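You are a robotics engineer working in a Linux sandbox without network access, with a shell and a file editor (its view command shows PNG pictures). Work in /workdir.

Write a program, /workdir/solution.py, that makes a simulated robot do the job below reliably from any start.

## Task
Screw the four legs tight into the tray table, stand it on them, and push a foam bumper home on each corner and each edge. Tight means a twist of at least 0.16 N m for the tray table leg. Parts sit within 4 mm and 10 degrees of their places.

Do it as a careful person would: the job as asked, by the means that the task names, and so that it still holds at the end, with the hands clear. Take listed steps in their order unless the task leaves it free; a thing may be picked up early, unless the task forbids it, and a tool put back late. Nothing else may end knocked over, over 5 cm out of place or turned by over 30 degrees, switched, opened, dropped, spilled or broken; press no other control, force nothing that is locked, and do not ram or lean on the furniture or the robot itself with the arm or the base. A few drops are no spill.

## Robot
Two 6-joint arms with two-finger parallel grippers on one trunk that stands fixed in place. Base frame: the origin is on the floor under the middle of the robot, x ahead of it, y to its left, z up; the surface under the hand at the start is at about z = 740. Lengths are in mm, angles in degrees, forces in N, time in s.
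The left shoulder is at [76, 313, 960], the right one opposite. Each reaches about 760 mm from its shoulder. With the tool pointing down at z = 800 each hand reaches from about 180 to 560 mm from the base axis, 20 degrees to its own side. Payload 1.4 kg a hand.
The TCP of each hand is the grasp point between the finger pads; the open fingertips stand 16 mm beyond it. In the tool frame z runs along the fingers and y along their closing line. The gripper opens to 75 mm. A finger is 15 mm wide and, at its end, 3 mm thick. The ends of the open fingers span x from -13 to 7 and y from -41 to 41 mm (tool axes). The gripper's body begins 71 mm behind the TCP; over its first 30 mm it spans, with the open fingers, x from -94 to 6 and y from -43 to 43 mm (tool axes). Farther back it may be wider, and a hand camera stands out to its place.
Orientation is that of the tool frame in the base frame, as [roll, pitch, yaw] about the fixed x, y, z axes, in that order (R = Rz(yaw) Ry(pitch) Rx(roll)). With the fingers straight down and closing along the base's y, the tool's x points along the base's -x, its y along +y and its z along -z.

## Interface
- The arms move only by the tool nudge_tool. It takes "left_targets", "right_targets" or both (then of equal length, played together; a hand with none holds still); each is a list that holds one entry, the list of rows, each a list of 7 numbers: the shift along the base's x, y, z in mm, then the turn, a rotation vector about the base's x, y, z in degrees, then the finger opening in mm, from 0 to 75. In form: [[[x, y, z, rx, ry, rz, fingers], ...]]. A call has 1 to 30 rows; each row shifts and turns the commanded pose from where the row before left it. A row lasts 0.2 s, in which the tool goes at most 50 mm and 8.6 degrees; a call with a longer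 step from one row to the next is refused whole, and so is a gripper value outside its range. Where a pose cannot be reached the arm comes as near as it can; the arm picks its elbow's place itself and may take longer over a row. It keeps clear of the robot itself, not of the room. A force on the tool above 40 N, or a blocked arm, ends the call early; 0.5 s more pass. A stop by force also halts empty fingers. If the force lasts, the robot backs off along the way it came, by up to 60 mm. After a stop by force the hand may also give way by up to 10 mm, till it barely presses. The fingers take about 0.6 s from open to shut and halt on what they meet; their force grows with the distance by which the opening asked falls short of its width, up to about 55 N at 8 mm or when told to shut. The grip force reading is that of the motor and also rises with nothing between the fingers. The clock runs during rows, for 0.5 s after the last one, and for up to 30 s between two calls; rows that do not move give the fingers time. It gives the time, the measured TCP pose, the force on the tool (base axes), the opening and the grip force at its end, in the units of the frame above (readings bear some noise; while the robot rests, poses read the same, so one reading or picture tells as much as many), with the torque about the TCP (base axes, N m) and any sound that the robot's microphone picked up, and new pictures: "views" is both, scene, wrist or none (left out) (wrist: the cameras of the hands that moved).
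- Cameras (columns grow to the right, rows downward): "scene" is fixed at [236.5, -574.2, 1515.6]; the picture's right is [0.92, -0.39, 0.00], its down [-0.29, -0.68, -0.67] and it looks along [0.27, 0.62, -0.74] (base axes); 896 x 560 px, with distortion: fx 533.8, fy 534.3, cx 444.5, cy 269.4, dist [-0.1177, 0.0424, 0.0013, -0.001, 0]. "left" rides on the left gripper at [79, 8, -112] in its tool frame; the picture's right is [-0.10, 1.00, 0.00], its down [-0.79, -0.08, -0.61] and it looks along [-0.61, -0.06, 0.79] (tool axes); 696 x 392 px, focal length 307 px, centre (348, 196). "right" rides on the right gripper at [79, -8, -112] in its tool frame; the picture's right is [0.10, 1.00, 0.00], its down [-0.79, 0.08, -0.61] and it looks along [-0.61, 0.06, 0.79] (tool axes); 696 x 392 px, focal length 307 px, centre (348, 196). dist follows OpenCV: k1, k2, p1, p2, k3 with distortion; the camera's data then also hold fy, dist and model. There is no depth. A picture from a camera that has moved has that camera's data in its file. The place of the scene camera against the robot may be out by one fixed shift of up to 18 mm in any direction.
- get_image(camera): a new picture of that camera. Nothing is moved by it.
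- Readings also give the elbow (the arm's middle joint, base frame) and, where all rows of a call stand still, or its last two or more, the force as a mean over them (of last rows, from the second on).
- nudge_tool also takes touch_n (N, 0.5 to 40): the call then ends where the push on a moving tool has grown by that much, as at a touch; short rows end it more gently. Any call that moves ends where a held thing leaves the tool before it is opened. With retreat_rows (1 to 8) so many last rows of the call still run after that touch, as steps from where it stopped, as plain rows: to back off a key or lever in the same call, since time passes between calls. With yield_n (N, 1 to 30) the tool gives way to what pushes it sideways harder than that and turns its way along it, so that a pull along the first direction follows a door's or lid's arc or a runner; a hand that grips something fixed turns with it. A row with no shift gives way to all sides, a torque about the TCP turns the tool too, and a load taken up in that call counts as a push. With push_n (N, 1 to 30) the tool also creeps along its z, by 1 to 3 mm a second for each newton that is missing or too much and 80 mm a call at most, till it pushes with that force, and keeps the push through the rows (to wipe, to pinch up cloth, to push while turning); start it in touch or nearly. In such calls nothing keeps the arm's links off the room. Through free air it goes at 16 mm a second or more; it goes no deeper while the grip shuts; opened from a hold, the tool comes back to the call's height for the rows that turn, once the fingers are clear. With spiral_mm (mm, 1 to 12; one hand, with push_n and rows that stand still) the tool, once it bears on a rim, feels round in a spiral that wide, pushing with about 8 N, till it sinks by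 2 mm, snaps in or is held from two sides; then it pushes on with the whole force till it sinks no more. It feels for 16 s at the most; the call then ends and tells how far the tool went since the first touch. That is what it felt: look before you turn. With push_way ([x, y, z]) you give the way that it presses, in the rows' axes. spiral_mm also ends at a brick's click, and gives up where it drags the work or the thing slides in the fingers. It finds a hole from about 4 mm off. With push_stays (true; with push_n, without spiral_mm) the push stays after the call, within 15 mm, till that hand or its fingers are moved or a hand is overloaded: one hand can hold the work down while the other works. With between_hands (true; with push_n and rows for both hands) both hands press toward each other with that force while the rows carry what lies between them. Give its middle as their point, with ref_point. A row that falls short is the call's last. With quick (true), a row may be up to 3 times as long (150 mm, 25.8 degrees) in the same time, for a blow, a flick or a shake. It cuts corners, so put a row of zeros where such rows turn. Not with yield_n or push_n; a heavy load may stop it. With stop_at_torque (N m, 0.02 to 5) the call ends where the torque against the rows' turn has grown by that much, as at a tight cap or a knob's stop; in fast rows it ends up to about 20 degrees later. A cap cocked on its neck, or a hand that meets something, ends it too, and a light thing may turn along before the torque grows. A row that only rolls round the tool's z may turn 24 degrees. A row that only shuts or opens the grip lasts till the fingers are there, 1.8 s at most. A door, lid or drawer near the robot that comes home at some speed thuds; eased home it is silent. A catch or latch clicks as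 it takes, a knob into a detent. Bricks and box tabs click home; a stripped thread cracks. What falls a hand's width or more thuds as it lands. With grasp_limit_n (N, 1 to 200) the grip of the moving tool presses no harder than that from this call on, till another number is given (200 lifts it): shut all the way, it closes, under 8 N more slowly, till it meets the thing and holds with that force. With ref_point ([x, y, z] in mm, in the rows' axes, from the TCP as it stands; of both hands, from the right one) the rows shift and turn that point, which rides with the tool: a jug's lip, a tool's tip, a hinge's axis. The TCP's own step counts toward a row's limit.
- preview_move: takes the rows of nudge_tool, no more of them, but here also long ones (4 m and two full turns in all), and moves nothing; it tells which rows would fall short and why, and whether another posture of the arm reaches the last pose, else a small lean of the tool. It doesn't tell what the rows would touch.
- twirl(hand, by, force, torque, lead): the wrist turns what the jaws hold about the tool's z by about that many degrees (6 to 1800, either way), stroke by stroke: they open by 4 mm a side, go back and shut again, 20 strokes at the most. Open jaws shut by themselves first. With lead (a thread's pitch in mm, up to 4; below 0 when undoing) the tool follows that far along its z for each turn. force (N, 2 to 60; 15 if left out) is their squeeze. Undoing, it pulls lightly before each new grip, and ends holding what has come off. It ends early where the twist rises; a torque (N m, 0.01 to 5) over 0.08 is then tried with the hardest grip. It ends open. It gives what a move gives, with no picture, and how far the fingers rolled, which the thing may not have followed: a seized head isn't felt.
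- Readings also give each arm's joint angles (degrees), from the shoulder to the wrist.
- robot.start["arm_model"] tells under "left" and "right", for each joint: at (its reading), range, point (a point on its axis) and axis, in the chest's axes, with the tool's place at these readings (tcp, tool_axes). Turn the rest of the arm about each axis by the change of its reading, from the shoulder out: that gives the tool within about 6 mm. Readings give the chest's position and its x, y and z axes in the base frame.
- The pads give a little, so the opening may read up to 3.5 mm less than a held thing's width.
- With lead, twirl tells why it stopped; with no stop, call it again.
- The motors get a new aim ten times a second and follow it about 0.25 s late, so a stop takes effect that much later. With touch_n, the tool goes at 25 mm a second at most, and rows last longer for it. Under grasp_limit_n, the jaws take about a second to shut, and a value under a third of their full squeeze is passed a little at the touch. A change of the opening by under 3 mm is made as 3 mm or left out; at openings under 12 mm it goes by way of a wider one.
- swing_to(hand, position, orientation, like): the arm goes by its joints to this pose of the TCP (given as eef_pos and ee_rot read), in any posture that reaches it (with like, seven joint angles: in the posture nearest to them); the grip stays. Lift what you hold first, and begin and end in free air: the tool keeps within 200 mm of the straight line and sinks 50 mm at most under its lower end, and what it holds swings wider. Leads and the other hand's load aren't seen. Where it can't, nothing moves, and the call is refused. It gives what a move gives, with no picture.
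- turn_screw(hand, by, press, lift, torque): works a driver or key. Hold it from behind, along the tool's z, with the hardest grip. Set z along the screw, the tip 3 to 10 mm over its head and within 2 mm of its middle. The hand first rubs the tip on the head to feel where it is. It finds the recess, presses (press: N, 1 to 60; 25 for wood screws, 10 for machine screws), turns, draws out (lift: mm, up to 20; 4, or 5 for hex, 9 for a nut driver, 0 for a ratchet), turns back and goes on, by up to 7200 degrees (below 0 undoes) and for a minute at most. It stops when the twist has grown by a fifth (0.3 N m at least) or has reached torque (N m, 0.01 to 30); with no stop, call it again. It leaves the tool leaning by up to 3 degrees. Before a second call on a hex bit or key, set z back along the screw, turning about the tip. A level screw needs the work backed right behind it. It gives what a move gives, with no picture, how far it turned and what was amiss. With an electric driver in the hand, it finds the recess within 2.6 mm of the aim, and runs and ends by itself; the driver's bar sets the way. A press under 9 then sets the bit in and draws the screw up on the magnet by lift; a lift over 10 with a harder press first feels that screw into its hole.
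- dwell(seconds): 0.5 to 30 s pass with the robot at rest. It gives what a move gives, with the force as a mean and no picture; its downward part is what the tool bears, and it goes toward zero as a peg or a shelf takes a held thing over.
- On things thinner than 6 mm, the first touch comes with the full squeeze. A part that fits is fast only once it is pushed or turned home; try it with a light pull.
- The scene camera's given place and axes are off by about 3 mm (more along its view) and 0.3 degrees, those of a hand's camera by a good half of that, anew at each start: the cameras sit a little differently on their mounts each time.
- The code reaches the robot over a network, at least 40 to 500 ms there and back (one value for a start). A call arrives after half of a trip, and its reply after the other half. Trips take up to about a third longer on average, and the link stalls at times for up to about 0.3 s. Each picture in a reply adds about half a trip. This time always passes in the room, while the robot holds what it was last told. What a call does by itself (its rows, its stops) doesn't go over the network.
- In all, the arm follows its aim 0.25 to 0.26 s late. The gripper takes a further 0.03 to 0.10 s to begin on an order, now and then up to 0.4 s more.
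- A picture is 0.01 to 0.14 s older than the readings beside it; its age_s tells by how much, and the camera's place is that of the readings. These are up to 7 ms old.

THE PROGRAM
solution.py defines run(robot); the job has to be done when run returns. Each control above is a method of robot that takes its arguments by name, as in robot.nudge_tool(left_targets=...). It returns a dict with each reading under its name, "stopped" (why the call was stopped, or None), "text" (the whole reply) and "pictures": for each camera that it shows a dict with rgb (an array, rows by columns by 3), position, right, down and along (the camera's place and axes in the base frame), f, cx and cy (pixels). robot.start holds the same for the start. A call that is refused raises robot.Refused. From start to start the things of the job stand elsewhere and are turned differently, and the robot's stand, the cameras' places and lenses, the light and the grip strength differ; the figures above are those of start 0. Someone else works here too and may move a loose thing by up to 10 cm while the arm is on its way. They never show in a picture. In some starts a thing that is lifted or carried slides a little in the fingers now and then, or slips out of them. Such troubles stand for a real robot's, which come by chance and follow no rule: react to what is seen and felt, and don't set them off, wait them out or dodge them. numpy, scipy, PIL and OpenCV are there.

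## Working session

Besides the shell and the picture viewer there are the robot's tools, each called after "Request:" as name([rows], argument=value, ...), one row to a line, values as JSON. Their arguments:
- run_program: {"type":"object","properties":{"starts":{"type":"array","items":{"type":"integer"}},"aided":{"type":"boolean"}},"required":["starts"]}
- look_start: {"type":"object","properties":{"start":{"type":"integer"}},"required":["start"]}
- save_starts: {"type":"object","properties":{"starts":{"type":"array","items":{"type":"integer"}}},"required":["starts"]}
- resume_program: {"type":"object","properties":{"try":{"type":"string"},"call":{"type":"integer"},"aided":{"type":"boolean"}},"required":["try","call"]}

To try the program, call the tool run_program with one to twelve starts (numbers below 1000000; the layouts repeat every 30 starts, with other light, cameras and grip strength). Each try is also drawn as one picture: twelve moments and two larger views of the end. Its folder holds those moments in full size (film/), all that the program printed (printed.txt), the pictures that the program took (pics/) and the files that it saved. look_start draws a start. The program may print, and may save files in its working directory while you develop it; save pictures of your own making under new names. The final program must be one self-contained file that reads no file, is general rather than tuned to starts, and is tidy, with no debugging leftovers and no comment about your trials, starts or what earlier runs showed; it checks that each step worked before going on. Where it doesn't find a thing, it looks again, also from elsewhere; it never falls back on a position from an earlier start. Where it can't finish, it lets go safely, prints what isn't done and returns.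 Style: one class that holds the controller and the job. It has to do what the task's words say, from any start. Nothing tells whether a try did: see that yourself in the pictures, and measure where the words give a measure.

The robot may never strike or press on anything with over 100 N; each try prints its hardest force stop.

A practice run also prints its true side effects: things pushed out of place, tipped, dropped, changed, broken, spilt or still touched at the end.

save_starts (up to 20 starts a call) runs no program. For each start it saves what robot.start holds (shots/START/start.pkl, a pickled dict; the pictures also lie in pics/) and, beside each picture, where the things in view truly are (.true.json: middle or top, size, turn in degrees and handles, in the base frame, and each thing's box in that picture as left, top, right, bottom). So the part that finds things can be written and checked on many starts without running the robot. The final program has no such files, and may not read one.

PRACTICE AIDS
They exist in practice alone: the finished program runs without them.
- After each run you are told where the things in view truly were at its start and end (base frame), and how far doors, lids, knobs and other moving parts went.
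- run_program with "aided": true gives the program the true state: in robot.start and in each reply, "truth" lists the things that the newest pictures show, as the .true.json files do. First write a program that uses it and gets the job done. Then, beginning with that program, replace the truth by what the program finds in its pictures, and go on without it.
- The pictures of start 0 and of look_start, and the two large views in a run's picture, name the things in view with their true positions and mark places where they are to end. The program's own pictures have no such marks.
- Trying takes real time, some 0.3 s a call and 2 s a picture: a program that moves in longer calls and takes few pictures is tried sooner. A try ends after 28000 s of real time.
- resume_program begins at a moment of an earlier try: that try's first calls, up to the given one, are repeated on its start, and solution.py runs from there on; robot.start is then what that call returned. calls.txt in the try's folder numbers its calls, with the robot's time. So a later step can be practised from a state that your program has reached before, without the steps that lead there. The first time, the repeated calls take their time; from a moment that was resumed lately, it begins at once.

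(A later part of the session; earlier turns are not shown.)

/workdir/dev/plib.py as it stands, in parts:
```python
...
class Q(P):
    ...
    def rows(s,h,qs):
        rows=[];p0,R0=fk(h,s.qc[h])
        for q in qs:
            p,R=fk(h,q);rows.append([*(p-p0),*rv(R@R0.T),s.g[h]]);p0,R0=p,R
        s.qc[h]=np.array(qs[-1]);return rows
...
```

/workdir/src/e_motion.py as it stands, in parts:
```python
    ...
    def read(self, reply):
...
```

View /workdir/runs/069_start126/film.png

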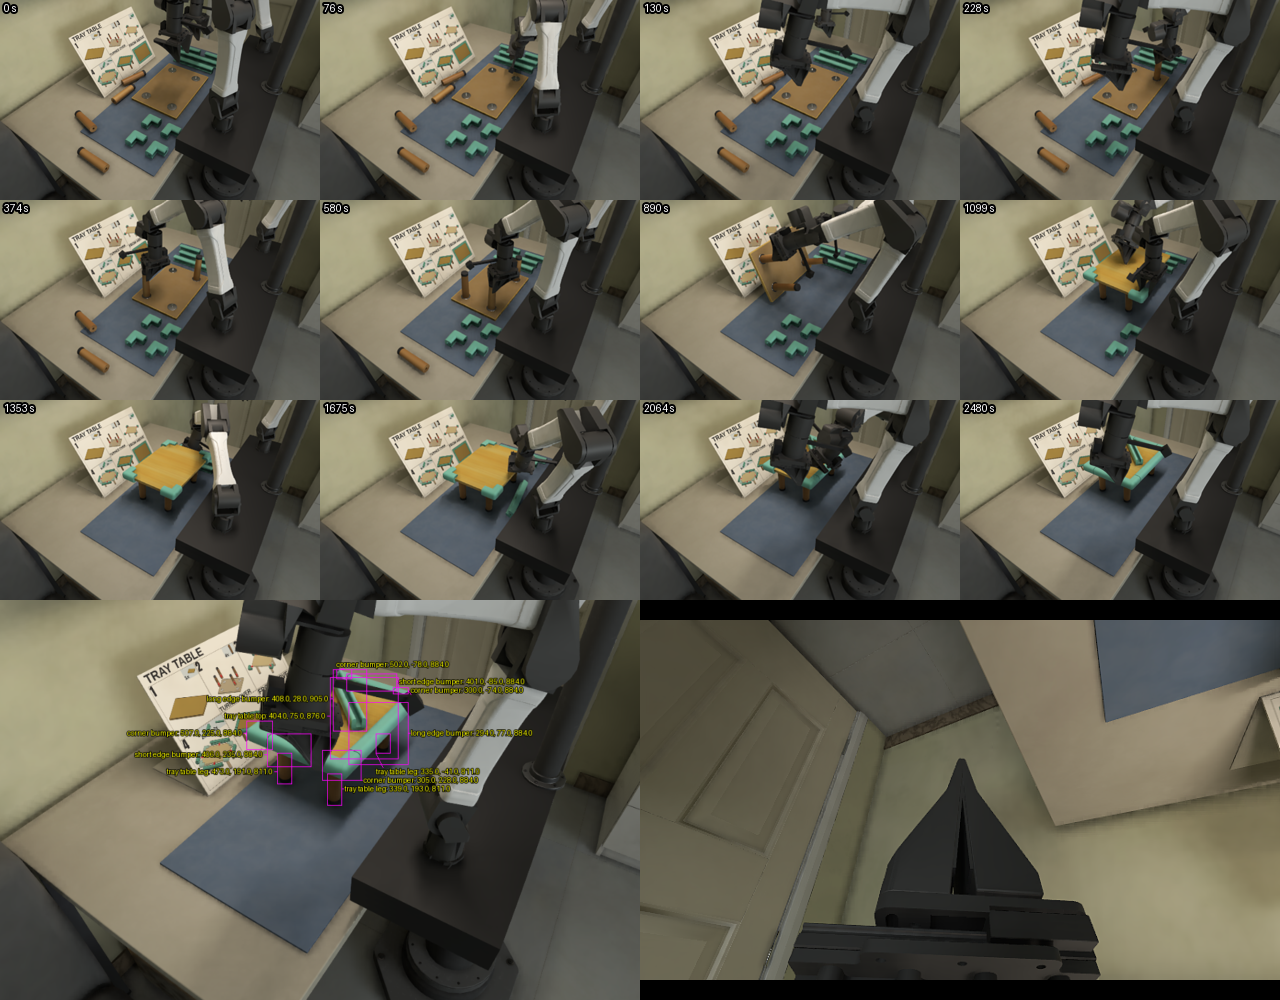

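```bash
cd /workdir; cat > dev/en.py <<'E'
import re,glob,sys
for d in sorted(glob.glob('/workdir/runs/06[569]_start*')):
    try: L=open(d+'/log.txt').read().split('\n')
    except: continue
    cur=None;rows=[];off=None
    def flush():
        if cur and sum(r[0]=='M' for r in rows)>2: print(d[-12:],cur);[print('    ',r) for r in rows]
    for l in L:
        if 'MARK fit_bumper' in l or 'MARK pick_up' in l and 'bumper' in l: flush();cur=l[:70];rows=[]
        l=re.sub(r'\s+',' ',l.replace('array',''))
        if ' off [' in l: off=l.split(' off ')[1]
        if 'MARK entry' in l and off: rows.append('H '+re.sub(r", \[\d+\.0, [-\d.]+\], [-\d.]+\)",'',off))
        if ' miss [' in l and off: rows.append('M '+l.split(' miss ')[1]+' '+re.sub(r", \[\d+\.0, [-\d.]+\], [-\d.]+\)",'',off))
    flush()
E
python3 dev/en.py | sed -e "s/('true', (//; s/\[ /[/g" | cut -c1-130 | head -90; sed -n 85,135p src/c_clearance.py
```

```text
/066_start52 [625 1714] MARK pick_up right short bumper 1 12
     H [1.8 -32. 8.6 -11.2 -0.1 0.6] [-180.9, -20.5, 8. ]), -34, 81 21.6
     M [-41.2 6.7 16.7] [-46.4 -13. 5.9 0.9 10.2 -17.6] [-207.1, 23.3, 7. ]), -53, 91 21.6
     H [-0.3 -33.3 5.4 -10.8 0.6 0.2] [-182.1, -17.1, 5. ]), -35, 82 21.6
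     M [-43.2 7.5 13.7] [-48.6 -12.6 3. 0.6 10.3 -17.9] [-209.1, 27.3, 4. ]), -53, 91 21.6
     H [-7.9 -35.1 5.2 -10.8 0.2 -0.9] [-177.7, -22.9, 6. ]), -34, 82 21.6
     M [-44. 8. 13.3] [-49.3 -12. 2.5 0.9 10.2 -17.9] [-198.4, 17.9, 4. ]), -51, 92 21.6
     H [-2.1 -33.5 1.7 -11. 0.1 0. ] [-166.1, -32.9, 2. ]), -31, 81 21.6
     M [-39.8 8.8 11.2] [-44.7 -10.7 1.1 1. 9.4 -17.4] [-190., 9., 2.]), -49, 91 21.6
/066_start59 [320 928] MARK pick_up left corner bumper 4 12
     H [-27.5 -24.6 10.8 -0.4 8.9 -0.8] [-29.2, -23.2, 8. ]), -2, 83 29.1
     M [-13.7 -0.9 0.9] [-16.6 -29.7 2.9 -1.5 2.8 -1. ] [-17.7, -29.2, 2. ]), -1, 87 29.1
     M [-13.8 -0.3 1. ] [-16.9 -29. 2.8 -1.8 1.6 -1.3] [-16.4, -31.5, 2. ]), -1, 88 29.1
     H [-26.7 -25.8 5.9 -0.1 8.7 -0. ] [-27. , -28.8, 4. ]), 0, 84 29.1
     M [3.3 2. 0.1] [1.1 -26.9 0.2 0.1 0.6 -0.2] [2.1, -29.3, 0. ]), 0, 90 29.1
069_start125 [517 1563] MARK pick_up left long bumper 2 12
     H [-0.4 -33.4 8.9 -13.9 -0.6 -0.2] [0.6, -33. , 8. ]), 1, 81 28.9
     M [0.5 -6.8 -1.5] [4.4 -34.4 -0.2 -2.5 -0.1 13.3] [1.9, -33. , 0. ]), 14, 92 29.3
     M [2.7 -5.9 -1.5] [7. -34.2 -1.3 -1. -0.2 13.7] [5.5, -32.3, -1. ]), 14, 92 29.6
     H [7.2 -31.6 3.9 -9.1 -0. 0.7] [1.8, -29.3, 4. ]), 2, 84 29.3
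     M [-1.8 -2.1 -1.5] [1.8 -28.9 -0.3 -2.4 -0. 12.8] [-0.3, -28. , 0. ]), 14, 92 29.3
069_start126 [416 1340] MARK pick_up left long bumper 1 12
     H [0.8 -34.8 9.2 -9.6 -0.9 0.5] [-3.4, -34.1, 6. ]), 1, 87 28.3
     M [-8.9 -10.1 0.1] [-4.7 -38.3 -0.1 -0.8 -0.3 13.7] [-7.4, -39.1, -5. ]), 14, 97 28.3
     M [-6.2 -10.1 0.8] [-2. -38.3 0.2 -0.1 -0.4 13.7] [-5.4, -40. , -6. ]), 14, 98 28.1
     H [-3. -39.4 6.6 -11.6 0.9 0.9] [-6.3, -41.1, -2. ]), 1, 87 28.1
     M [-8. -13.4 -5.1] [-5.4 -37.7 -5.5 0.9 0. 11.6] [-7.5, -39.1, -13. ]), 13, 102 27.7
     M [-6.2 -13.5 -6.4] [-2.4 -40.9 -4.1 -0.4 1.1 13.3] [-4.3, -43. , -12. ]), 15, 100 27.7
     H [-2.8 -32.7 9.2 -11.6 0.3 1. ] [-5.2, -35.1, -2. ]), 4, 90 27.6
     M [-9.2 -11.5 1.3] [-5.1 -39.5 0.8 -1.2 -0.6 13.5] [-6.3, -42. , -12. ]), 15, 100 27.4
     M [-7. -12.1 -1.4] [-3.2 -39.4 -0.6 -1.1 0.1 13.2] [-8. , -41.9, -14. ]), 15, 101 27.2
     H [-2.9 -31.3 10.6 -11.8 -0.8 1. ] [-5.8, -36. , -5. ]), 3, 91 27.2
     M [-8. -8.8 9.8] [-3.4 -37.5 7.1 -1.6 -1.9 13.8] [-6. , -41.9, -12. ]), 15, 101 27.0
069_start128 [485 1360] MARK pick_up left long bumper 1 12
     H [0.8 -35. 10.2 -14.2 -0.2 -0.2] [-0.5, -35. , 9. ]), 0, 82 29.2
     M [-0.6 -8.4 -1.8] [3.4 -36.3 -0.3 -2.6 0. 13.4] [-0.6, -34.9, 0. ]), 14, 93 29.2
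     M [0.8 -5.8 -1. ] [4.5 -32.9 -1.3 -0.6 -0.3 13.1] [-0.2, -33.2, -2. ]), 13, 93 29.6
     H [-0.2 -32.5 -0.1 -9.1 -1. 0.4] [-2.9, -32.1, -1. ]), 1, 84 29.2
     M [0.5 -5. -0.9] [4.1 -31.8 -0.4 -2.1 -0.3 12.8] [1. , -31.2, -1. ]), 14, 92 29.2
069_start138 [524 1602] MARK pick_up left long bumper 1 12
     H [0.6 -35.2 11. -10.7 -0.2 0.5] [-2., -35., 10.]), 1, 82 29.1
     M [-7.5 -8.3 -0.1] [-3.1 -36.9 -1.1 -4.6 -1.9 13.6] [-4.2, -37.8, -2. ]), 14, 92 28.8
     M [-4.4 -5.2 0.5] [-0. -33.6 -0.2 -2.7 -1.2 13.6] [-0.6, -34. , -2. ]), 14, 93 29.1
     H [-7.2 -33. 2.5 -12.6 1. 3.2] [-8.3, -31.7, 0. ]), 3, 85 29.1
     M [-6.4 -9.2 0.8] [-2.2 -37.1 -2. -0.1 -1.5 13.5] [-3.5, -38. , -3. ]), 13, 95 29.1
     M [-4. -9.1 1. ] [0.4 -37.1 -1.9 0.3 -1.4 13.6] [-1.4, -38.1, -3. ]), 14, 95 29.1
     H [-4.6 -37.9 0.1 -11.6 1.1 1.1] [-6.3, -37.9, -2. ]), 1, 84 29.1
     M [-9.3 -10.8 0.6] [-5.5 -37.6 -2.5 0.4 -1.5 13. ] [-4.5, -37.9, -4. ]), 13, 96 28.8
     M [-8.3 -11.7 0.7] [-4.3 -38.8 -3.4 1.1 -1.8 13.2] [-4.2, -39. , -5. ]), 13, 97 28.8
     H [-4.7 -38.1 -0.7 -10.7 1.5 0.3] [-5. , -38.1, -4. ]), 0, 85 28.8
     M [-9. -13.9 -4.4] [-5.5 -39.2 -10.4 -1.8 -3.6 12. ] [-4.3, -39. , -13. ]), 12, 99 28.5
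     M [-7.7 -13.6 -4.9] [-5.2 -36.4 -10.9 -2.1 -3.7 10.6] [-2.6, -35.4, -15. ]), 11, 103 28.5
069_start140 [291 901] MARK pick_up left corner bumper 4 12
     H [-24.3 -24.7 10. 0.2 9.5 -0.6] [-25.7, -24.6, 8. ]), -1, 83 29.0
     M [-13.9 -0.8 0.4] [-16.6 -29.7 2.4 -1.5 2.8 -0.7] [-17.3, -30. , 2. ]), -1, 87 29.0
     M [-13.6 -0.7 0.4] [-16.2 -29.7 2.2 -1.4 2.5 -0.6] [-16.8, -30.2, 1. ]), -1, 87 29.0
     H [-27.7 -28.6 5.4 0. 8.8 0.5] [-28.5, -29.6, 4. ]), 0, 84 29.0
     M [2.2 2.1 0.1] [-0.1 -26.7 0.1 -0.1 -0.1 -0.5] [-0.4, -28.6, 0. ]), 0, 91 29.0
def gap_to_kind(kind, poses, opening):
    """The distance of a hand at these poses from a thing of this kind that lies at the origin."""
    spheres = placed_spheres(poses, hand_spheres(opening))
    return np.min([gap_to(part, np.eye(4), spheres) for part in SHAPES[kind].solids], (0, 2))


def bumper_grasps(kind):
    """Grasps across an upright bumper with their costs, and for each the way that brings it onto the rim.

    Tilted, the part of the slot that is farthest from the fingers slides down the rim till its upper
    lip lands on the top, and is then pressed on and lifted, which frees it if it binds.  The held part
    stays out, so that there is room for the inner finger.  An edge bumper's end goes on just short of the corner bumper and then slides
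    up to it.  The ways and their forces are in the frame of the bumper's place.
    """
    is_corner, half = kind == "corner bumper", SHAPES[kind].solids[0].half[0]
    spots = [37] if is_corner else (-45, -25, -5, 15) if half > 100 else (-45, -33)
    along, lean, roll = grid(spots, np.arange(-60, 61, 7.5), (0, 180))
    grasps = shift(along, 4, 0) @ pointing_down(0, lean) @ spin(2, roll)
    grasps = grasps @ shift(0, 0, (tip_height(grasps, FOAM_OPENING) + 10) / np.cos(lean * RAD))
    # Each step: along, out, up, tilt, share of the yaw; then the forces along, inward and down.
    if is_corner:
        mirror, lip, yaw = np.eye(4)[[1, 0, 2, 3]], shift(40, FOAM_LIP, TRAY_HALF[2]), 0 * along
        grasps = mirror @ grasps @ np.diag([1, -1, 1, 1])
        steps = [(-29, 34, 40, 9, 0, 0, 0, 0), (-27, 24, 6, 9, 0, 0, 0, 0), (-29, 17, 7, 9, 0, 0, 1.5, 0),
                 (-29, 16, -1, 9, 0, 0, 2, 3.5), (-29, 11, 0, 3, 0, 0, 4, 3), (-29, 2, 0, 0, 0, 0, 5, 1),
                 (-29, 2, 0, -2, 0, 0, 5, -3), (-29, 2, 0, 0, 0, 0, 4, 0)]
    else:
        mirror, lip = np.diag([-1, 1, 1, 1]), shift(half, FOAM_LIP, TRAY_HALF[2])
        yaw = np.arcsin(26 / (half - along - 14)) / RAD
        steps = [(0, 36, 40, 11, 0, 0, 0, 0), (0, 33, 5, 11, 0, 0, 0, 0), (-3, 25, 8, 11, 1, 0, 0, 0),
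                 (-2, 16, 8, 11, 1, 0, 1.8, 0), (-1, 15, -1, 11, 1, 0, 2.2, 3.3), (-1, 11, -1, 3, 1, 0, 3, 2.5),
                 (0, 2, 0, 0, 1, 0, 3.5, 0.5), (0, 2, 0, -4, 1, 0, 4, -3.3), (4, 2, 0, 0, 1, 6, 2.5, -0.5)]
    steps = np.array(steps, float)
    aside, out, up, tilt, askew = steps.T[:5]
    turns = np.outer(yaw, askew)
    ways = (shift(aside - FOAM_WIDTH * np.sin(turns * RAD), -out, up) @ lip @ spin(2, turns) @ spin(0, -tilt)
            @ inverse(lip))
    forces = steps[:, 5:] * [1, 1, -1]
    costs = (lean / 50) ** 2 + (not is_corner) * ((half - along) / 100 + 5 * (along > 0))
    entries = [SimpleNamespace(poses=flip @ ways[i] @ flip, forces=forces @ flip[:3, :3], lip=(flip @ lip)[:3, 3],
                               grasp=flip @ grasps[i] @ np.diag([1, np.linalg.det(flip), 1, 1]),
                               cost=costs[i])
               for flip in (np.eye(4), mirror) for i in np.flatnonzero(gap_to_kind(kind, grasps, 38) > 0)]
    return SimpleNamespace(**{key: np.array([vars(entry)[key] for entry in entries]) for key in vars(entries[0])})


def leaning_grasps(kind):
    """Grasps on an upright bumper, also such as lean away from something beside it, and their costs."""
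    angles = np.repeat([0, -16, 16, -28, 28], len(ENTRIES[kind].grasp))
    grasps = np.array([moved(grasp, np.r_[0, 0, 0, angle * np.cross(grasp[:3, 1], Z)])
                       for angle, grasp in zip(angles, np.tile(ENTRIES[kind].grasp, (5, 1, 1)))])
```

```bash
cd /workdir; f(){ awk -v a=$2 -v b=$3 '{n=substr($1,2)+0; if ($1 ~ /^\[/ && n>=a && n<=b) print}' runs/$1/log.txt | sed -e 's/array//g; s/  */ /g' | cut -c1-${W:-170}; }; echo 138; f 069_start138 575 584; echo 143; f 069_start143 590 620; echo 135; f 069_start135 262 280
```

```text
138
[575 1789] look left innov 0.6 0.14 lo1:330/0.97/0.97 lo1(([-1.3, 2.5, 3.4]), -73.0, 103)
[575 1789] look right innov 0.2 0.02 
[575 1789] off [ -5.2 -36.4 -10.9 -2.1 -3.7 10.6] ('true', ([ -2.6, -35.4, -15. ]), 11, 103, [381.0, 76.0], -84.0) 28.5
[575 1789] miss [ -7.7 -13.6 -4.9]
[576 1793] FAILED fit_bumper the long bumper 1 didn't go onto the rim
[576 1793] MISHAP the long bumper 1 didn't go onto the rim ['next_step', 'next_bumper_step', 'fit_bumper', 'work_onto_rim']
[576 1793] MARK let_go 
[580 1800] MARK set_down left
[582 1811] FAILED set_down the left arm has no free way
[583 1816] SOUND heard: thud, thud, thud
143
[591 1690] look right innov 0.9 0.12 
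[593 1694] grip right 0 -> 24.4 4.1
[594 1696] MARK set_down right
[599 1712] MARK check_slot short bumper 2
[601 1716] look right innov 0.8 0.21 
[605 1727] look left innov 0.9 0.28 sh2:475/0.84/0.57 co1:43/0.30/0.36 co4:224/0.66/0.59
[605 1727] slot short bumper 2 [-0. -0. 1.] [-0.9 -0.4 -0. ]
[605 1727] look left innov 0.1 0.03 co1:43/0.30/0.36
[605 1727] fitting 1 [380.8 136.3] None
[605 1727] fitting 1 [380.8 136.3] short bumper 2 left 1.8 at [-32.2 4. 6.3] [-0.1 0. -1. ] q [-20. 25. 94. 55. -6. -36.] hold [357. -74. 906.]
[605 1727] plan short bumper 2 left 24.8 slant 116 at [-120.3 9. -49.2] to [374.1 44.8 906.4] [-0. -0. -1.]
[605 1727] MARK pick_up left short bumper 2 10
[608 1739] look left innov 0.8 0.17 lo2:189/0.53/0.52 sh2:304/0.92/0.46
[610 1746] grip left 0 -> 0.0 19.9
[611 1748] FAILED pick_up the left hand missed the short bumper 2
[611 1748] MISHAP the left hand missed the short bumper 2 ['next_step', 'next_bumper_step', 'pick_up', 'clasp']
[611 1748] MARK let_go 
[615 1753] look right innov 0.6 0.18 sh2:401/0.84/0.53
[615 1753] fitting 1 [381.1 136.4] None
[615 1753] fitting 1 [381.1 136.4] short bumper 2 left 1.8 at [-32.2 4. 6.3] [-0.1 0. -1. ] q [-20. 25. 94. 55. -5. -35.] hold [354. -80. 906.]
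[615 1753] plan short bumper 2 left 21.3 slant 119 at [-112.4 5.7 -45.6] to [352.6 43.1 906.4] [-0. -0. -1.]
[615 1753] MARK pick_up left short bumper 2 10
[617 1758] look left innov 1.2 0.16 
[619 1764] grip left 0 -> 0.0 40.4
[620 1766] FAILED pick_up the left hand missed the short bumper 2
[620 1766] MISHAP the left hand missed the short bumper 2 ['next_step', 'next_bumper_step', 'pick_up', 'clasp']
[620 1766] MARK let_go 
135
[262 814] look left innov 0.5 0.06 le2:355/0.67/0.58 le4:137/0.77/0.53
[262 814] look right innov 0.3 0.1 bod:152/0.76/0.54 le3:115/0.70/0.52 le4:277/0.56/0.46
[262 814] table [454.3 0.6 858.2] 103.87088177317717 {'try': (([-0.6, 0.2, -0.7]), -88.0, 104)} (([473.6, 164.1, 745.6]), np.float64(-0.38232921478220305))
[268 827] look left innov 0.5 0.08 bod:166/0.53/0.47 le1:178/0.88/0.50
[268 827] MARK tip_onto_feet 
[271 837] look right innov 1.1 0.12 try:514/0.97/0.57
[273 840] grip right 0 -> 11.7 59.9
[274 841] look right innov 1.2 0.2 try:268/0.97/0.96 try(([-0.2, 0.1, -0.3]), -88.0, 104)
[274 841] table [454.4 0.4 858.7] 104.0481521959508 {'try': (([-0.2, 0.1, -0.3]), -88.0, 104)} (([474.5, 163.9, 746. ]), np.float64(-0.0056630109628486025))
[275 844] STOPPED stopped in row 7 (right hand): the held thing left the tool; the commanded pose is now the measured one
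[277 846] FAILED tip_onto_feet the table was held up on its way: stopped in row 7 (right hand): the held thing left the tool; the commanded pose is now the measured one
[277 846] MISHAP the table was held up on its way: stopped in row 7 (right hand): the held thing left the tool; the commanded pose is now the measured one ['next_step', '
[277 846] MARK let_go 
[278 848] carry right p [461.6 4.3 982.2] q [ 41. 21.6 85.7 31. -3. -52.5] lag [ 0.3 -1.6 0.8 -1. 0.4 0.3] F [2.3, 2.5, 0.7] [-0.05, 0.01, 0.02] w 0.0
[278 848] miss [-0. -0.1 0.1 -0. -0.1 -0. ] [0. 0. 0. 0. 0. 0.] ([427.0, -9.0, 857.0], -88.0, 104)
```

```bash
cd /workdir; cat src/f_handling.py | grep -v "^ *L(\|self.mark\|self.show"
```

```text
    def in_sight(self, hand, cameras, points, opening):
        """Which points the hand's camera has in its picture, beside the fingers, from each of these poses."""
        mask = gripper_mask(hand, opening, self.arms[hand].size)
        mask[:12] = mask[:, :20] = mask[:, -20:] = True
        return sample(mask.astype(np.uint8), project(self.arms[hand], cameras, points), smooth=False, border=1) == 0

    def viewpoint(self, hand, points, ignore, away=170, facing=None, unlike=None):
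        """Joint angles from which the hand's camera sees these points well, and their cost."""
        arm, middle, count = self.arms[hand], points.mean(0), 5000
        spots = middle + self.random.uniform((-260, -260, 30), (200, 260, 280), (count, 3))
        yaw, lean, side, roll = self.random.uniform((-25, -5, -30, -110), (25, 60, 30, 110), (count, 4)).T
        poses = shift(*spots.T) @ pointing_down(heading(spots - BASE[hand]) + yaw, lean, side) @ spin(2, roll)
        joints, costs = self.rate(hand, poses[:, None])
        joints, costs, cameras = (part[np.isfinite(costs)] for part in (joints[:, 0], costs, poses @ arm.lens))
        shown = self.in_sight(hand, cameras, points, arm.opening)
        eyes = cameras[:, :3, 3]
        costs = costs / 4 + np.abs(length(eyes - middle) - away) / 60 + np.abs(joints - arm.joints).max(1) / 60
        if facing is not None:
            costs += 8 * np.maximum(0.72 - unit(eyes - middle) @ facing, 0)
        if unlike is not None:
            costs += 8 * np.maximum(unit(eyes - middle) @ unit(unlike - middle) - 0.75, 0)
        best = np.argsort(costs - 12 * shown.mean(1))[:80]
        if not len(best):
            return None, np.inf
        spheres = self.spheres_of([name for name in self.things if name not in ignore])
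        sight = points - eyes[best, None]
        offsets = spheres[:, :3] - eyes[best, None]
        along = np.clip(unit(sight) @ np.swapaxes(offsets, 1, 2), 0, length(sight)[..., None] - 8)
        misses = length(offsets[:, None] - along[..., None] * unit(sight)[:, :, None]) - spheres[:, 3] + 3
        costs = costs[best] + 12 * (1 - (shown[best] & (misses.min(2) > 0)).mean(1))
        costs[self.arm_clearance(hand, joints[best], arm.opening, other=False) < 28] = np.inf
        return joints[best[np.argmin(costs)]], costs.min()

    def look_at(self, points, ignore, hands=HANDS, **wishes):
        """Looks at some points with whichever free hand sees them best."""
        options = {hand: self.viewpoint(hand, points, ignore, **wishes)
                   for hand in hands if not self.arms[hand].held}
        hand = min(options, key=lambda hand: options[hand][1])
        if not np.isfinite(options[hand][1]):
            raise RuntimeError("no place to look from")
        self.travel(hand, options[hand][0], hold=2)
        return self.look(hand)

    def inspect(self, name, **wishes):
        """Looks at a thing; tells whether it is where it was believed to be."""
        points = carry(self.place(name), SHAPES[self.things[name].kind].probes[:14])
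        return self.is_seen(name, self.look_at(points, [name] + self.riders(name), **wishes))

    def is_seen(self, name, support):
        return name in support and support[name].share > 0.62 and support[name].worst > 0.45

    def find(self, name):
        """Looks for a thing that isn't where it was: near its last place, then all over the desk."""
        last, views, board = self.place(name)[:3, 3], self.views[-1:], self.place("board")[:3, 3]
        last[2] = np.clip(last[2], BOARD_TOP, TABLE_HEIGHT)
        if name != "tray":
            self.lose(name)
        self.things[name].lost = True
        for hand in self.holders():
            self.release(hand, self.arms[hand].opening)
        spots = [board + [x, y, 0] for x in (-80, 150) for y in (330, 0, -330)]
        if self.is_standing():
            spots[1] = self.place("tray")[:3, 3]
        for spot in [last, last] + sorted(spots, key=lambda spot: length(spot - last)):
            eye = self.camera(views[-1].hand)[:3, 3] if views else None
            self.look_at(spot + block((-110, 0, 110), (-110, 0, 110), [15]), [name] + self.riders(name),
                         away=300, facing=Z, unlike=eye)
            views.append(self.views[-1])
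            if name != "tray" and not self.is_known("tray"):
                raise RuntimeError("the tray is not where it was")
            if len(views) > 1 and self.search(name, views) and self.inspect(name):
                return
        if name != "tray":
            self.lose(name)
        self.things[name].lost = True
        raise RuntimeError(f"the {name} was not found")

    def find_board(self):
        """Finds the board after it has slid on the desk, and takes what lay on it to have gone along."""
        before, views = self.place("board"), []
        for hand in self.holders():
            self.release(hand, self.arms[hand].opening)
        for end in (1, -1):
            corners = carry(before, block(BOARD_HALF[0] * np.array([-1, 0, 1]), end * (BOARD_HALF[1] - [0, 100]), [0]))
            self.look_at(corners, [], away=330, facing=Z)
            views.append(self.views[-1])
        unfound, results = self.snapshot(), [(100, None)]
        for x, y in zip(*grid(*[np.arange(-60, 61, 24)] * 2)):
            self.put("board", shift(x, y, 0) @ before, (12, 12, 0, 0, 0, 2))
            supports = self.revisit(views * 2, ["board"])[2:]
            results.append((sum(self.merit(support, ["board"]) for support in supports), self.snapshot()))
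            self.restore(unfound)
        found = max(results, key=lambda result: result[0])[1]
        if found is None:
            raise RuntimeError("the work board was not found")
        self.restore(found)
        riding = [name for name in PARTS if self.things[name].lost and self.place(name)[2, 3] > DESK]
        for name in riding:
            self.things[name].pose = self.place("board") @ inverse(before) @ self.place(name)
            self.things[name].lost = False
            self.loosen(name, (6, 6, 0, 0, 0, 2))
        self.revisit(views, riding)
        self.confirm("tray")

    def check_slot(self, name):
        """Looks at an edge bumper from both sides, to tell its slot from its back."""
        across = unit(np.cross(self.place(name)[:3, 0], Z))
        self.things[name].is_clear = True
        for side in (1, -1):
            self.inspect(name, facing=unit(side * across + 0.4 * Z))
        if self.is_known(name):
            self.things[name].lost = True
            pose = slot_turned_right([self.unexplained(view) for view in self.views[-2:]], self.place(name),
                                     SHAPES[self.things[name].kind].solids[0].half[0])
            self.put(name, pose, (2, 2, 0.5, 1, 1, 1))
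            self.absorb(self.views[-1])

    def confirm(self, name, **wishes):
        """Makes sure of where a thing is."""
        if self.things[name].lost or not self.inspect(name, **wishes) and not self.inspect(name):
            self.find(name)

    # ---------------------------------------------------------------------------------- handling

    def resting_places(self, name, rests, room):
        """Poses in which a thing could be put down on the board or the tray, with room round it."""
        kind, board = SHAPES[self.things[name].kind], self.place("board")
        spots = carry(board, self.random.uniform((-150, -395, 50), (150, 395, 50), (12000 // (len(rests) + 5), 3)))
        spots[:, 2] = self.ground(spots)
        poses = (shift(*spots.T)[:, None] @ rests).reshape(-1, 4, 4)
        spheres = placed_spheres(poses, kind.spheres[::2])
        rim = (spheres[:, :, None, :3] + 22 * block((-1, 1), (-1, 1), [0])).reshape(len(poses), -1, 3)
        is_level = np.abs(self.ground(rim * [1, 1, 0] + 999 * Z) - spots[:, 2:].repeat(len(rests), 0)) < 1
        studs = np.c_[carry(self.place("tray"), STUDS), np.full(4, 8)]
        gaps = np.minimum(self.clearance(spheres, [name, "tray"], floor=False), between(spheres, studs))
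        return poses[is_level.all(1) & (gaps > room) & (poses[:, 0, 3] > 230)]

    def off_the_ground(self, name, grasps, opening):
        """How far each grasp has to be drawn back for the hand to stay off the ground."""
        poses = self.place(name) @ grasps
        spheres = placed_spheres(poses, hand_spheres(opening))
        ground = np.maximum(self.ground(spheres[..., :3]), self.floor(spheres))
        lowest = (spheres[..., 2] - spheres[..., 3] - ground).min(-1)
        return np.maximum(2.6 - lowest, 0) / np.maximum(-poses[:, 2, 2], 0.05)

    def plan_move(self, name, hands, grasps, costs, opening, targets, target_costs):
        """The best hand, grasp and target for moving a thing, or None."""
        best, least = None, np.inf
        for hand in hands if len(targets) else ():
            variety = self.random.uniform(0, 8, len(grasps))
            picks = self.feasible(hand, (self.place(name) @ grasps)[:, None] @ WITHDRAWING, costs + variety,
                                  opening, [name], margin=1.5, enough=250) - variety
            fine = np.flatnonzero(np.isfinite(picks))
            if not len(fine):
                continue
            grasp, target = self.random.choice(fine, 30000), self.random.integers(len(targets), size=30000)
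            poses = targets[target] @ grasps[grasp]
            poses = np.concatenate([poses[:, None] @ WITHDRAWING, shift(0, 0, 30) @ poses[:, None]], 1)
            totals = self.feasible(hand, poses, picks[grasp] + target_costs[target], opening, [name], 1.5)
            i = np.argmin(totals)
            if totals[i] < least:
                least = totals[i]
                best = SimpleNamespace(hand=hand, grasp=grasps[grasp[i]], target=targets[target[i]], cost=least)
        return best

    def reach(self, hand, name, grasp, opening, back=WITHDRAWING[1]):
        """Brings the open fingers round a thing; the grasp is given in the thing's frame."""
        self.arms[hand].opening = opening
        before = self.place(name) @ grasp
        self.travel(hand, self.joints_for(hand, before @ back), hold=2)
        support = self.look(hand)
        if name in support and support[name].share < 0.45 and self.things[name].seat is None:
            self.things[name].lost = True
        if not self.is_known(name) or not self.is_known("tray"):
            raise RuntimeError(f"the {name} or the tray is not where it was")
        pose = self.place(name) @ grasp
        miss = difference(pose, before)
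        if length(miss[:3]) > 9 or length(miss[3:]) > 10:
            raise RuntimeError(f"the {name} has moved")
        self.glide(hand, straight(pose @ back, pose, 4), 0.5)

    def clasp(self, hand, name, width, squeeze=200):
        """Shuts the fingers on a thing that is this wide."""
        less, more = (18, 12) if name in BUMPERS else (5, 3)
        if not width - less < self.grip(hand, 0, grasp_limit_n=squeeze) < width + more:
            self.release(hand, width + 20)
            self.loosen(name, (6, 6, 1, 2, 2, 6))
            raise RuntimeError(f"the {hand} hand missed the {name}")
        self.arms[hand].held = name

    def pick_up(self, hand, name, grasp, opening, width, squeeze=200):
        """Grips a thing, which then lies flat against the pads, and lifts it."""
        self.reach(hand, name, grasp, opening)
        self.clasp(hand, name, width, squeeze)
        self.things[name].origin = self.place(name)
        self.attach(name, hand)
        grasp = moved(grasp, np.r_[0, 0, 0, aligning(grasp[:3, 1], unit(grasp[:3, 1] * [1, 1, 0]))])
        self.loosen(name, (0.7, 3, 0.7, 4, 1, 4), self.place(hand))
        self.constrain(name, hand, self.place(hand), difference(np.eye(4), self.things[name].pose @ grasp),
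                       [np.inf, 0.3, np.inf, 0.3, np.inf, 0.3])
        self.glide(hand, shift(0, 0, 35) @ self.place(hand), 0.5)

    def holding(self, hand, pose):
        """The pose of the tool that gives the thing in it this pose."""
        return pose @ inverse(self.things[self.arms[hand].held].pose)

    def check_hold(self, hand):
        """Looks at the leg in the hand, which may have slid and swung in the fingers."""
        name, view = self.arms[hand].held, self.pictures(hand)[0]
        if self.arms[hand].width < 3:
            raise RuntimeError(f"the {name} slipped out of the fingers")
        before, results, held = self.snapshot(), [], self.things[name].pose
        down = unit(-self.place(hand)[2, :3] * [1, 0, 1])
        for slide, swing in [(0, 0), *zip(*grid((4, 16, 28), (0, -10, 10)))]:
            self.restore(before)
            self.things[name].pose = spin(1, swing) @ shift(*slide * down) @ held
            spread = (2, 0.1, 5, 0.1, 4, 0.1) if slide else (0.5, 0.1, 0.5, 0.1, 0.7, 0.1)
            self.loosen(name, spread, self.place(hand))
            support = self.absorb(view)
            results.append((self.merit(support, [name]) - 100 * bool(slide), self.snapshot()))
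            if not slide and (name not in support or support[name].share > 0.8):
                break
        self.restore(max(results, key=lambda result: result[0])[1])
        if not self.is_known("tray"):
            raise RuntimeError("the tray is not where it was")

    def set_down(self, hand, target, opening):
        """Puts down what the hand holds."""
        name = self.arms[hand].held
        self.travel(hand, self.joints_for(hand, self.holding(hand, shift(0, 0, 25) @ target)), hold=2)
        if name in LEGS:
            self.check_hold(hand)
        self.glide(hand, self.holding(hand, shift(0, 0, np.array([12, 5, 0, -2.5])) @ target), 0.3)
        self.attach(name, None)
        self.loosen(name, (1.5, 1.5, 2, 3, 3, 3))
        self.things[name].is_clear = name not in EDGES
        self.release(hand, opening)
        if abs(target[2, 2]) > 0.99:
            self.stands_upright(name)
        else:
            self.touches_ground(name)

    def back_off(self, hand):
        """Draws the hand away along whichever way leaves it the most room."""
        pose = self.place(hand)
        ways = unit(np.vstack([-pose[:3, 2], block((0, -1, 1), (0, -1, 1), [1]), -X]))
        poses = np.swapaxes(shift(*np.multiply.outer(ways, [10, 25, 45]).transpose(1, 2, 0)), 0, 1) @ pose
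        joints = self.joints_for(hand, poses)
        gaps = self.way_clearance(hand, joints.reshape(-1, 6)).reshape(len(ways), -1)
        merits = np.minimum(gaps, 15).sum(1) + 2 * np.minimum(slack(joints), 0).sum(1) - 3 * ways @ pose[:3, 2]
        self.glide(hand, poses[np.argmax(merits)], 0.4, 0)

    def draw_back(self, hand, goal, hold=0, **options):
        """Takes the fingers off a thing; a stop as it leaves them doesn't end that."""
        if self.glide(hand, goal, 0.7, hold, may_stop=True, **options):
            self.glide(hand, goal, 0.7, hold)

    def release(self, hand, opening):
        self.arms[hand].held = None
        self.draw_back(hand, self.place(hand) @ WITHDRAWING[1], fingers=(opening, None))
```

```bash
cd /workdir; f(){ awk -v a=$2 -v b=$3 '{n=substr($1,2)+0; if ($1 ~ /^\[/ && n>=a && n<=b) print}' runs/$1/log.txt | sed -e 's/array//g; s/  */ /g' | cut -c1-${W:-150}; }; echo 135; f 069_start135 278 312 | uniq | head -50; echo 143;  f 069_start143 574 594 | uniq; sed -n 1,62p src/h_turn.py | grep -v "^ *L("
```

```text
135
[278 848] carry right p [461.6 4.3 982.2] q [ 41. 21.6 85.7 31. -3. -52.5] lag [ 0.3 -1.6 0.8 -1. 0.4 0.3] F [2.3, 2.5, 0.7] [-0.05, 0.01, 0.02] w 0.0
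[278 848] miss [-0. -0.1 0.1 -0. -0.1 -0. ] [0. 0. 0. 0. 0. 0.] ([427.0, -9.0, 857.0], -88.0, 104)
[281 852] MARK find tray
[286 870] look left innov 0.1 0.14 lo1:119/0.35/0.26! lo2:157/0.29/0.22!
[286 870] cand tray 0.46 -81 [ 441.7 -295.7 752. ] [-0. 0. 1.] [1. 0. 0.] 295/0.61 194/0.02 10/0.00
[286 870] cand tray 0.37 -1052 [435.9 -90.2 858.7] [-1. 0. -0.2] [-0.2 0. 1. ] 599/0.24 99/0.02 139/0.03 15/0.00 303/0.03 124/0.00 429/0.00
[286 870] cand tray 0.28 -568 [ 479.8 -189.3 858.7] [-1. -0.1 -0.2] [-0.2 -0. 1. ] 647/0.16 147/0.07 149/0.23 38/0.08 20/0.00 184/0.17
[286 870] cand tray 0.26 -126 [454.8 0.8 859.2] [-1. -0. -0.2] [-0.2 -0. 1. ] 261/1.00 216/0.96 214/1.00 733/0.10 155/0.00 282/0.00 117/0.00 123/0.00
[286 870] search tray False
[289 879] look right innov 1.0 0.2 bod:479/0.69/0.46 co2:277/0.11/0.10! co3:198/0.30/0.22!
[289 879] cand tray 0.28 -1008 [ 482.9 -213.2 858.7] [-1. -0.2 -0.2] [-0.2 -0. 1. ] 597/0.09 128/0.04 127/0.12 30/0.00 349/0.02 226/0.18 123/0.07
[289 879] search tray False
[289 879] FAILED find no place to look from
[289 879] MISHAP no place to look from ['next_step', 'find', 'look_at']
[289 879] MARK let_go 
[291 882] MARK find tray
[293 887] look left innov 0.5 0.05 bod:592/0.78/0.56 sh1:221/0.59/0.58 sh2:153/0.34/0.36!
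[293 887] cand tray 0.41 -238 [474.2 396.6 858.9] [-1. -0. -0.3] [-0.3 -0. 1. ] 213/0.37 67/0.17 45/0.06 253/0.29 110/0.10
[293 887] search tray False
[295 891] look right innov 0.6 0.1 co1:209/0.44/0.35! co4:194/0.13/0.11!
[295 891] cand tray 0.36 3157 [432.3 -12.9 858.5] [-1. -0. -0.2] [-0.2 -0. 1. ] 606/1.00 82/0.88 233/0.95 34/1.00 666/0.54 351/0.94 390/0.95 54/0.85 5
[295 891] cand tray 0.33 -1624 [376.4 7.1 858.8] [ 1. 0. -0.3] [-0.3 -0. -1. ] 435/0.39 225/0.01 199/0.01 414/0.00 296/0.00 542/0.45 208/0.00 56/0.00 
[295 891] cand tray 0.28 -549 [349.1 -16.5 883. ] [-0. -0. -1.] [-1. -0. 0.] 589/0.43 458/0.56 450/0.04
[295 891] cand tray 0.27 -2507 [412.9 131.9 859. ] [-1. -0.2 -0.3] [-0.2 -0. 1. ] 369/0.22 109/0.00 89/0.02 270/0.01 348/0.01 406/0.15 285/0.07 412/0.
[295 891] cand tray 0.24 -1577 [378. -44.1 858.8] [ 1. 0. -0.3] [-0.3 -0. -1. ] 456/0.36 256/0.01 216/0.00 430/0.00 201/0.00 569/0.38 200/0.00 146/0.1
[295 891] search tray True [432.3 -12.9 858.5] [-1. -0. -0.2] -88.0
[297 897] look right innov 0.6 0.08 try:900/0.80/0.49 le2:157/0.88/0.54
[299 900] look right innov 0.2 0.06 try:700/0.93/0.53
[299 900] MARK find long bumper 1
[301 905] look right innov 0.5 0.12 try:367/0.62/0.54 le4:60/0.41/0.46
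[301 905] cand long bumper 1 0.79 1202 [ 455.4 -270.2 763.5] [ 0. -0.1 1. ] [0. 1. 0.1] 621/0.95 442/1.00
[301 905] cand long bumper 1 0.79 1203 [ 455.6 -269.3 763.3] [-0. 0.1 -1. ] [0. 1. 0.1] 626/0.94 442/1.00
[301 905] cand long bumper 1 0.76 1197 [ 455.7 -270.2 763.5] [-0. 0. -1.] [0. 1. 0.] 600/0.96 442/1.00
[301 905] search long bumper 1 True [ 455.6 -269.3 763.3] [-0. 0.1 -1. ] 180.0
[303 910] look right innov 0.3 0.18 try:292/0.82/0.55
[303 910] MARK find long bumper 2
[305 914] look right innov 0.8 0.22 
[305 914] cand long bumper 2 0.72 1026 [ 454.8 -321.7 768.9] [ 0.1 -0. 1. ] [ 0. -1. -0.] 685/0.99 190/1.00
[305 914] cand long bumper 2 0.72 1022 [ 454.8 -321.3 766. ] [-0. -0. -1.] [ 0. -1. 0.] 683/0.99 189/1.00
[305 914] cand long bumper 2 0.72 1174 [ 454.8 -330.5 765.5] [-0. 0. -1.] [0. 1. 0.] 885/1.00 93/1.00
[305 914] search long bumper 2 True [ 454.8 -330.5 765.5] [-0. 0. -1.] -180.0
[307 918] look right innov 1.0 0.11 
[307 918] MARK find short bumper 2
[309 922] look right innov 1.3 0.23 bod:431/0.59/0.30 lo2:334/0.37/0.28! sh1:185/0.48/0.28!
[309 922] cand short bumper 2 0.83 -334 [ 481. -325.9 757.1] [ 0. 1. -0.] [0. 0. 1.] 481/0.36 278/0.20
[309 922] cand short bumper 2 0.83 11 [ 504.1 -332.8 763.6] [ 0. -0. -1.] [ 0. 1. -0.] 494/0.55 270/0.32
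[309 922] cand short bumper 2 0.83 -364 [ 461.4 -327.1 757.6] [ 0. -1. 0.] [0. 0. 1.] 478/0.34 309/0.18
[309 922] search short bumper 2 False
[311 927] look right innov 0.7 0.18 
[311 927] cand short bumper 2 0.88 206 [ 503.6 -332.9 763.7] [-0. 0. -1.] [-0. 1. 0.] 511/0.53 271/0.31 346/0.87
143
[574 1641] rim [(1, 1100), (1, 1108), (1, 1099)] [ -8.6 -12.9 0.1 -0.2 0.5 14.4] ('true', ([ -4.9, -14.2, 0. ]), 14, 91, [365.0, -27.0], 88.0)
[575 1644] settle right 0.36 calls 0
[576 1650] pushed [ 1.1 0.2 0. 8.8 1.7 -0.9] right p [ 289.7 -226.3 881. ] q [ 23.1 -15.7 143.1 30.7 16.9 34.8] lag [-0.1 1.2 0.8 -0.6 -0.3 -0.3] F [-
[578 1653] rim [(0, 773), (1, 1078), (0, 826), (1, 1103), (1, 1103), (1, 1101)] [ -1.4 -11.2 0.2 -0.1 0.7 13.5] ('true', ([ -0.1, -12.9, 0. ]), 13, 91
[578 1653] MARK push_home short bumper 1
[578 1653] pushing short bumper 1 0 right 1.7 at [ 0. -20.1 -6.4] [ 0. 0.3 -1. ] slant 0.0 q [ -0. 14. 117. 51. -14. 95.] hold [374. -17. 904.]
[583 1668] rim [(1, 1839), (0, 1520), (0, 1627)] [ 2.1 -12.5 1.1 0.6 0.1 12.9] ('true', ([ -0.1, -12.9, 0. ]), 13, 91, [366.0, -27.0], 89.0)
[584 1672] settle right 0.13 calls 0
[585 1678] SOUND heard: snap
[585 1678] pushed [ 1.1 2.1 -0. 0.6 18. -1.8] right p [ 369.3 -212.9 878.2] q [ 0.3 15.3 116. 51.7 -14.7 95.3] lag [-0.2 0.7 0.7 0.5 1. 0.1] F [0.3, 1
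[587 1680] look right innov 0.7 0.17 
[588 1683] fitting 1 [380.6 136. ] None
[588 1683] fitting 1 [380.6 136. ] short bumper 2 left 1.8 at [-32.2 4. 6.3] [-0.1 0. -1. ] q [-21. 25. 94. 55. -5. -36.] hold [362. -45. 905.]
[588 1683] plan short bumper 2 right 7.0 slant 172 at [33.8 4. -5.7] to [346.6 46.1 906.4] [-0. -0. -1.]
[588 1683] MARK pick_up right short bumper 2 10
[591 1690] look right innov 0.9 0.12 
[593 1694] grip right 0 -> 24.4 4.1
[594 1696] MARK set_down right

    # ---------------------------------------------------------------------- turning the table over

    def across(self):
        """The tray's pose, turned by half a turn if need be so that its x axis points to the left."""
        return self.place("tray") @ spin(2, 0 if self.place("tray")[1, 0] > 0 else 180)

    def holders(self):
        return [hand for hand in HANDS if self.arms[hand].held]

    def carry_table(self, motions, shares):
        """The hands that hold the table take it through these motions, bearing these shares of its weight."""
        hands = self.holders()
        weights = np.multiply.outer(shares, Z) * TABLE_WEIGHT / len(hands)
        middle = np.mean([self.place(hand)[:3, 3] for hand in hands], 0)
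        levers = motions[:, :3, :3] @ (carry(self.place("tray"), TABLE_CENTRE)[0] - middle)
        moves = {hand: (motions @ self.place(hand), weights, np.cross(levers, weights) / 1000) for hand in hands}
        stopped = self.exert(moves, 0.4, 2, at_once=True, may_stop=True)
        if stopped and any(length((moves[hand][0][-1] - self.place(hand))[:3, 3]) > 35 for hand in hands):
            raise RuntimeError(f"the table was held up on its way: {stopped}")
        for hand in hands:
            self.show("carry", hand)

    def watch_table(self, spread, frame=None):
        """Looks at the table, which is being held and may have moved by this much."""
        self.loosen("tray", spread, frame)
        if min(self.arms[hand].width for hand in self.holders()) < 4:
            raise RuntimeError("the table slipped out of the fingers")
        supports = [self.absorb(view) for view in self.pictures(*self.holders())]
        return any(self.is_seen("tray", support) for support in supports)

    def plan_tipping(self):
        """The hands lift the table by its far legs and turn with it, then let the legs pivot in the pads."""
        table, board = self.across(), self.place("board")
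        outward, best = -table[:3, 1], None
        legs = [max(LEGS, key=lambda name: self.place(name)[:3, 3] @ (outward + SIDE[hand] * table[:3, 0]))
                for hand in HANDS]
        for rigid, spare in zip(*grid((65, 55), (10, 35, 60, 85, 110))):
            angles = np.r_[0, np.linspace(0, rigid, 6), np.linspace(rigid, ON_EDGE, 6), ON_EDGE]
            poses = rolling(table, -angles)
            feet = carry(inverse(board) @ poses[-1], block((-117, 117), [81], [137]))[:, 0].min()
            slide = (spare - BOARD_HALF[0] - feet) * np.minimum(angles / rigid, 1)
            lifts = np.r_[0, 0, 8, 16, 16, 16, 16, np.zeros(7)]
            motions = shift(*np.outer(outward, slide) + np.outer(Z, lifts)) @ poses @ inverse(table)
            first, last = grid(np.arange(-20, 41, 5), np.arange(0, 61, 5))
            leans = first[:, None] + np.minimum(angles, rigid)
            leans += (last - leans[:, -1])[:, None] * np.maximum(angles - rigid, 0) / (ON_EDGE - rigid)
            ways = {}
            for hand, name in zip(HANDS, legs):
                hinges = (motions @ self.place(name) @ shift(0, 0, LEG_HALF - 45))[:, :3, 3]
                ways[hand] = shift(*hinges.T) @ pointing_down(heading(outward), leans)
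                ways[hand][:, [0, -1]] = ways[hand][:, [0, -1]] @ WITHDRAWING[1]
            costs = (first - last + 60) / 60 + (65 - rigid) / 20 + 8 / spare + max(spare - 60, 0) / 50
            plan = self.plan_both_hands(legs, ways, dict.fromkeys(HANDS, costs), motions)
            if plan and (best is None or plan.cost < best.cost):
                best = plan
        return best

    def tilt(self):
        return np.arccos(np.clip(self.place("tray")[2, 2], -1, 1)) / RAD
```

```bash
cd /workdir; f(){ awk -v a=$2 -v b=$3 '{n=substr($1,2)+0; if ($1 ~ /^\[/ && n>=a && n<=b) print}' runs/$1/log.txt | sed -e 's/array//g; s/  */ /g' | cut -c1-${W:-130}; }; f 069_start135 312 420 | grep -E "MARK|MISHAP|search .* True|!" | head -40; tail -3 runs/069_start135/log.txt | cut -c1-200; grep -n "STOPPED\|SOUND" runs/069_start143/log.txt | tail -4 | cut -c1-170;  grep -n "STOPPED\|SOUND" runs/069_start126/log.txt | tail -7 | cut -c1-170; cat src/d_estimate.py | grep -v "^ *L(" | sed -n '/def absorb/,$p'
```

```text
[313 932] look right innov 0.9 0.12 bod:593/0.72/0.60 try:380/0.37/0.36! sh2:663/0.86/0.50
[313 932] MARK find tray
[316 943] search tray True [432.8 -13. 858.7] [-1. -0. -0.2] -88.0
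[319 952] MARK find long bumper 2
[321 956] search long bumper 2 True [ 480.4 -392.8 763.9] [ 0. -0. -1.] 180.0
[326 966] search long bumper 2 True [ 468.7 -384.2 766. ] [-0. 0. 1.] 179.0
[330 975] search long bumper 2 True [ 471.2 -383.7 765.3] [ 0. 0. -1.] -1.0
[334 985] search long bumper 2 True [ 441.6 -393.2 764.6] [ 0. -0. -1.] 179.0
[338 995] search long bumper 2 True [ 467.4 -393.6 767.1] [ 0. -0. -1.] 179.0
[342 1008] search long bumper 2 True [ 442.4 -387.8 755.6] [ 0. 1. -0.] 180.0
[346 1018] search long bumper 2 True [ 456.4 -393.2 764.7] [-0. -0. -1.] 180.0
[350 1028] search long bumper 2 True [ 478.9 -393. 764.3] [-0. 0. 1.] -1.0
[352 1033] MISHAP the long bumper 2 was not found ['next_step', 'find']
[352 1033] MARK let_go 
[357 1045] MARK find long bumper 2
[359 1051] search long bumper 2 True [ 479.4 -391.7 765. ] [-0. 0. -1.] 179.0
[363 1060] search long bumper 2 True [ 471.2 -391.7 766.6] [ 0. 0. -1.] 180.0
[367 1068] search long bumper 2 True [ 471.9 -390.8 766.5] [-0. -0. 1.] 0.0
[371 1078] search long bumper 2 True [ 478.9 -382.8 764.3] [ 0. 0. -1.] -0.0
[375 1089] search long bumper 2 True [ 473.8 -392. 765.8] [-0. -0. 1.] -0.0
[377 1094] look right innov 1.2 0.38 try:528/0.60/0.40 lo1:486/0.58/0.52 lo2:867/0.84/0.53 sh2:199/0.47/0.23! le4:90/0.22/0.18
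[377 1094] MARK find short bumper 1
[379 1098] search short bumper 1 True [ 405.2 -329.3 761.9] [ 0. -0. 1.] -0.0
[381 1104] MARK find short bumper 2
[384 1111] search short bumper 2 True [ 501.6 -330.1 763.7] [ 0. 0. -1.] 180.0
[386 1116] MARK find corner bumper 1
[388 1120] search corner bumper 1 True [342.4 277.7 765. ] [0.1 0. 1. ] 88.0
[390 1124] MARK find corner bumper 2
[392 1128] search corner bumper 2 True [429.3 277.1 764.3] [0. 0. 1.] 89.0
[394 1132] MARK find corner bumper 3
[396 1137] search corner bumper 3 True [342.8 178.4 764.2] [0. 0. 1.] 89.0
[398 1142] MARK find corner bumper 4
[400 1147] search corner bumper 4 True [432.6 178.8 763.7] [-0. 0. 1.] 91.0
[402 1151] MARK let_go 
[406 1159] MARK end
[402 1151]   look left innov 1.4 0.22 
[402 1151] MARK let_go 
[406 1159] MARK end
475:[431 1245] SOUND heard: snap
506:[471 1360] SOUND heard: snap
560:[540 1551] SOUND heard: snap
598:[585 1678] SOUND heard: snap
373:[376 1226] SOUND heard: snap
406:[413 1334] SOUND heard: snap
550:[501 1646] STOPPED stopped in row 20 (left hand): the held thing left the tool; the commanded pose is now the measured one
634:[587 1917] SOUND heard: snap
660:[619 2019] SOUND heard: snap
709:[673 2193] STOPPED stopped in row 20 (right hand): the arm was blocked (hand on something outside); the commanded pose is now the measured one
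716:[684 2224] SOUND heard: snap
    def absorb(self, view):
        """Brings the estimate up to date with a new view, allowing for things that have moved."""
        self.views = [earlier for earlier in self.views[-9:] if earlier is not view] + [view]
        names = [name for name in ["board"] + PARTS if self.is_known(name)]
        before = self.snapshot()
        support = self.fit(view, names)
        if self.is_refuted("board", support):
            self.restore(before)
            for name in names:
                self.things[name].lost = self.things[name].parent is None
            return {}
        settled = ["board", *self.done, *self.riders(OTHER[view.hand])]
        doubtful = [name for name, found in support.items()
                    if name not in settled and found.pixels > 40 and found.worst < 0.45]
        doubtful += ["tray"] * self.is_refuted("tray", support)
        failed = []
        for _ in range(2 if doubtful else 0):
            self.restore(before)
            for name in set(doubtful) - set(failed):
                free = self.things[name].seat is None
                self.loosen(name, (7, 7, 2, 2, 2, 5) if free else (2, 2, 2, 1, 1, 1))
            second = self.fit(view, [name for name in names if name not in failed])
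            support.update(second)
            if failed:
                break
            failed = [name for name in doubtful if name not in second or second[name].worst < 0.55]
            if not failed:
                break
        for name in set(doubtful) - set(failed):
            if self.things[name].parent is None:
                self.touches_ground(name)
        for name in failed:
            self.things[name].lost = self.things[name].parent is None and self.is_refuted(name, support)
        return support

    def merit(self, support, names):
        """By how many pixels the outlines of these things are more borne out than not."""
        return sum(found.pixels * (2 * found.share - 1) for name, found in support.items() if name in names)

    def is_refuted(self, name, support):
        """Whether a view speaks against a thing, with the bumpers on it, being where it is believed."""
        found = [support[part] for part in [name] + self.riders(name)
                 if part in support and (part == name or part in BUMPERS)]
        pixels = sum(part.pixels for part in found)
        least, share = {"board": (350, 0.1), "tray": (250, 0.4)}.get(name, (80, 0.5))
        return bool(pixels > least and sum(part.pixels * part.share for part in found) < share * pixels)
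```

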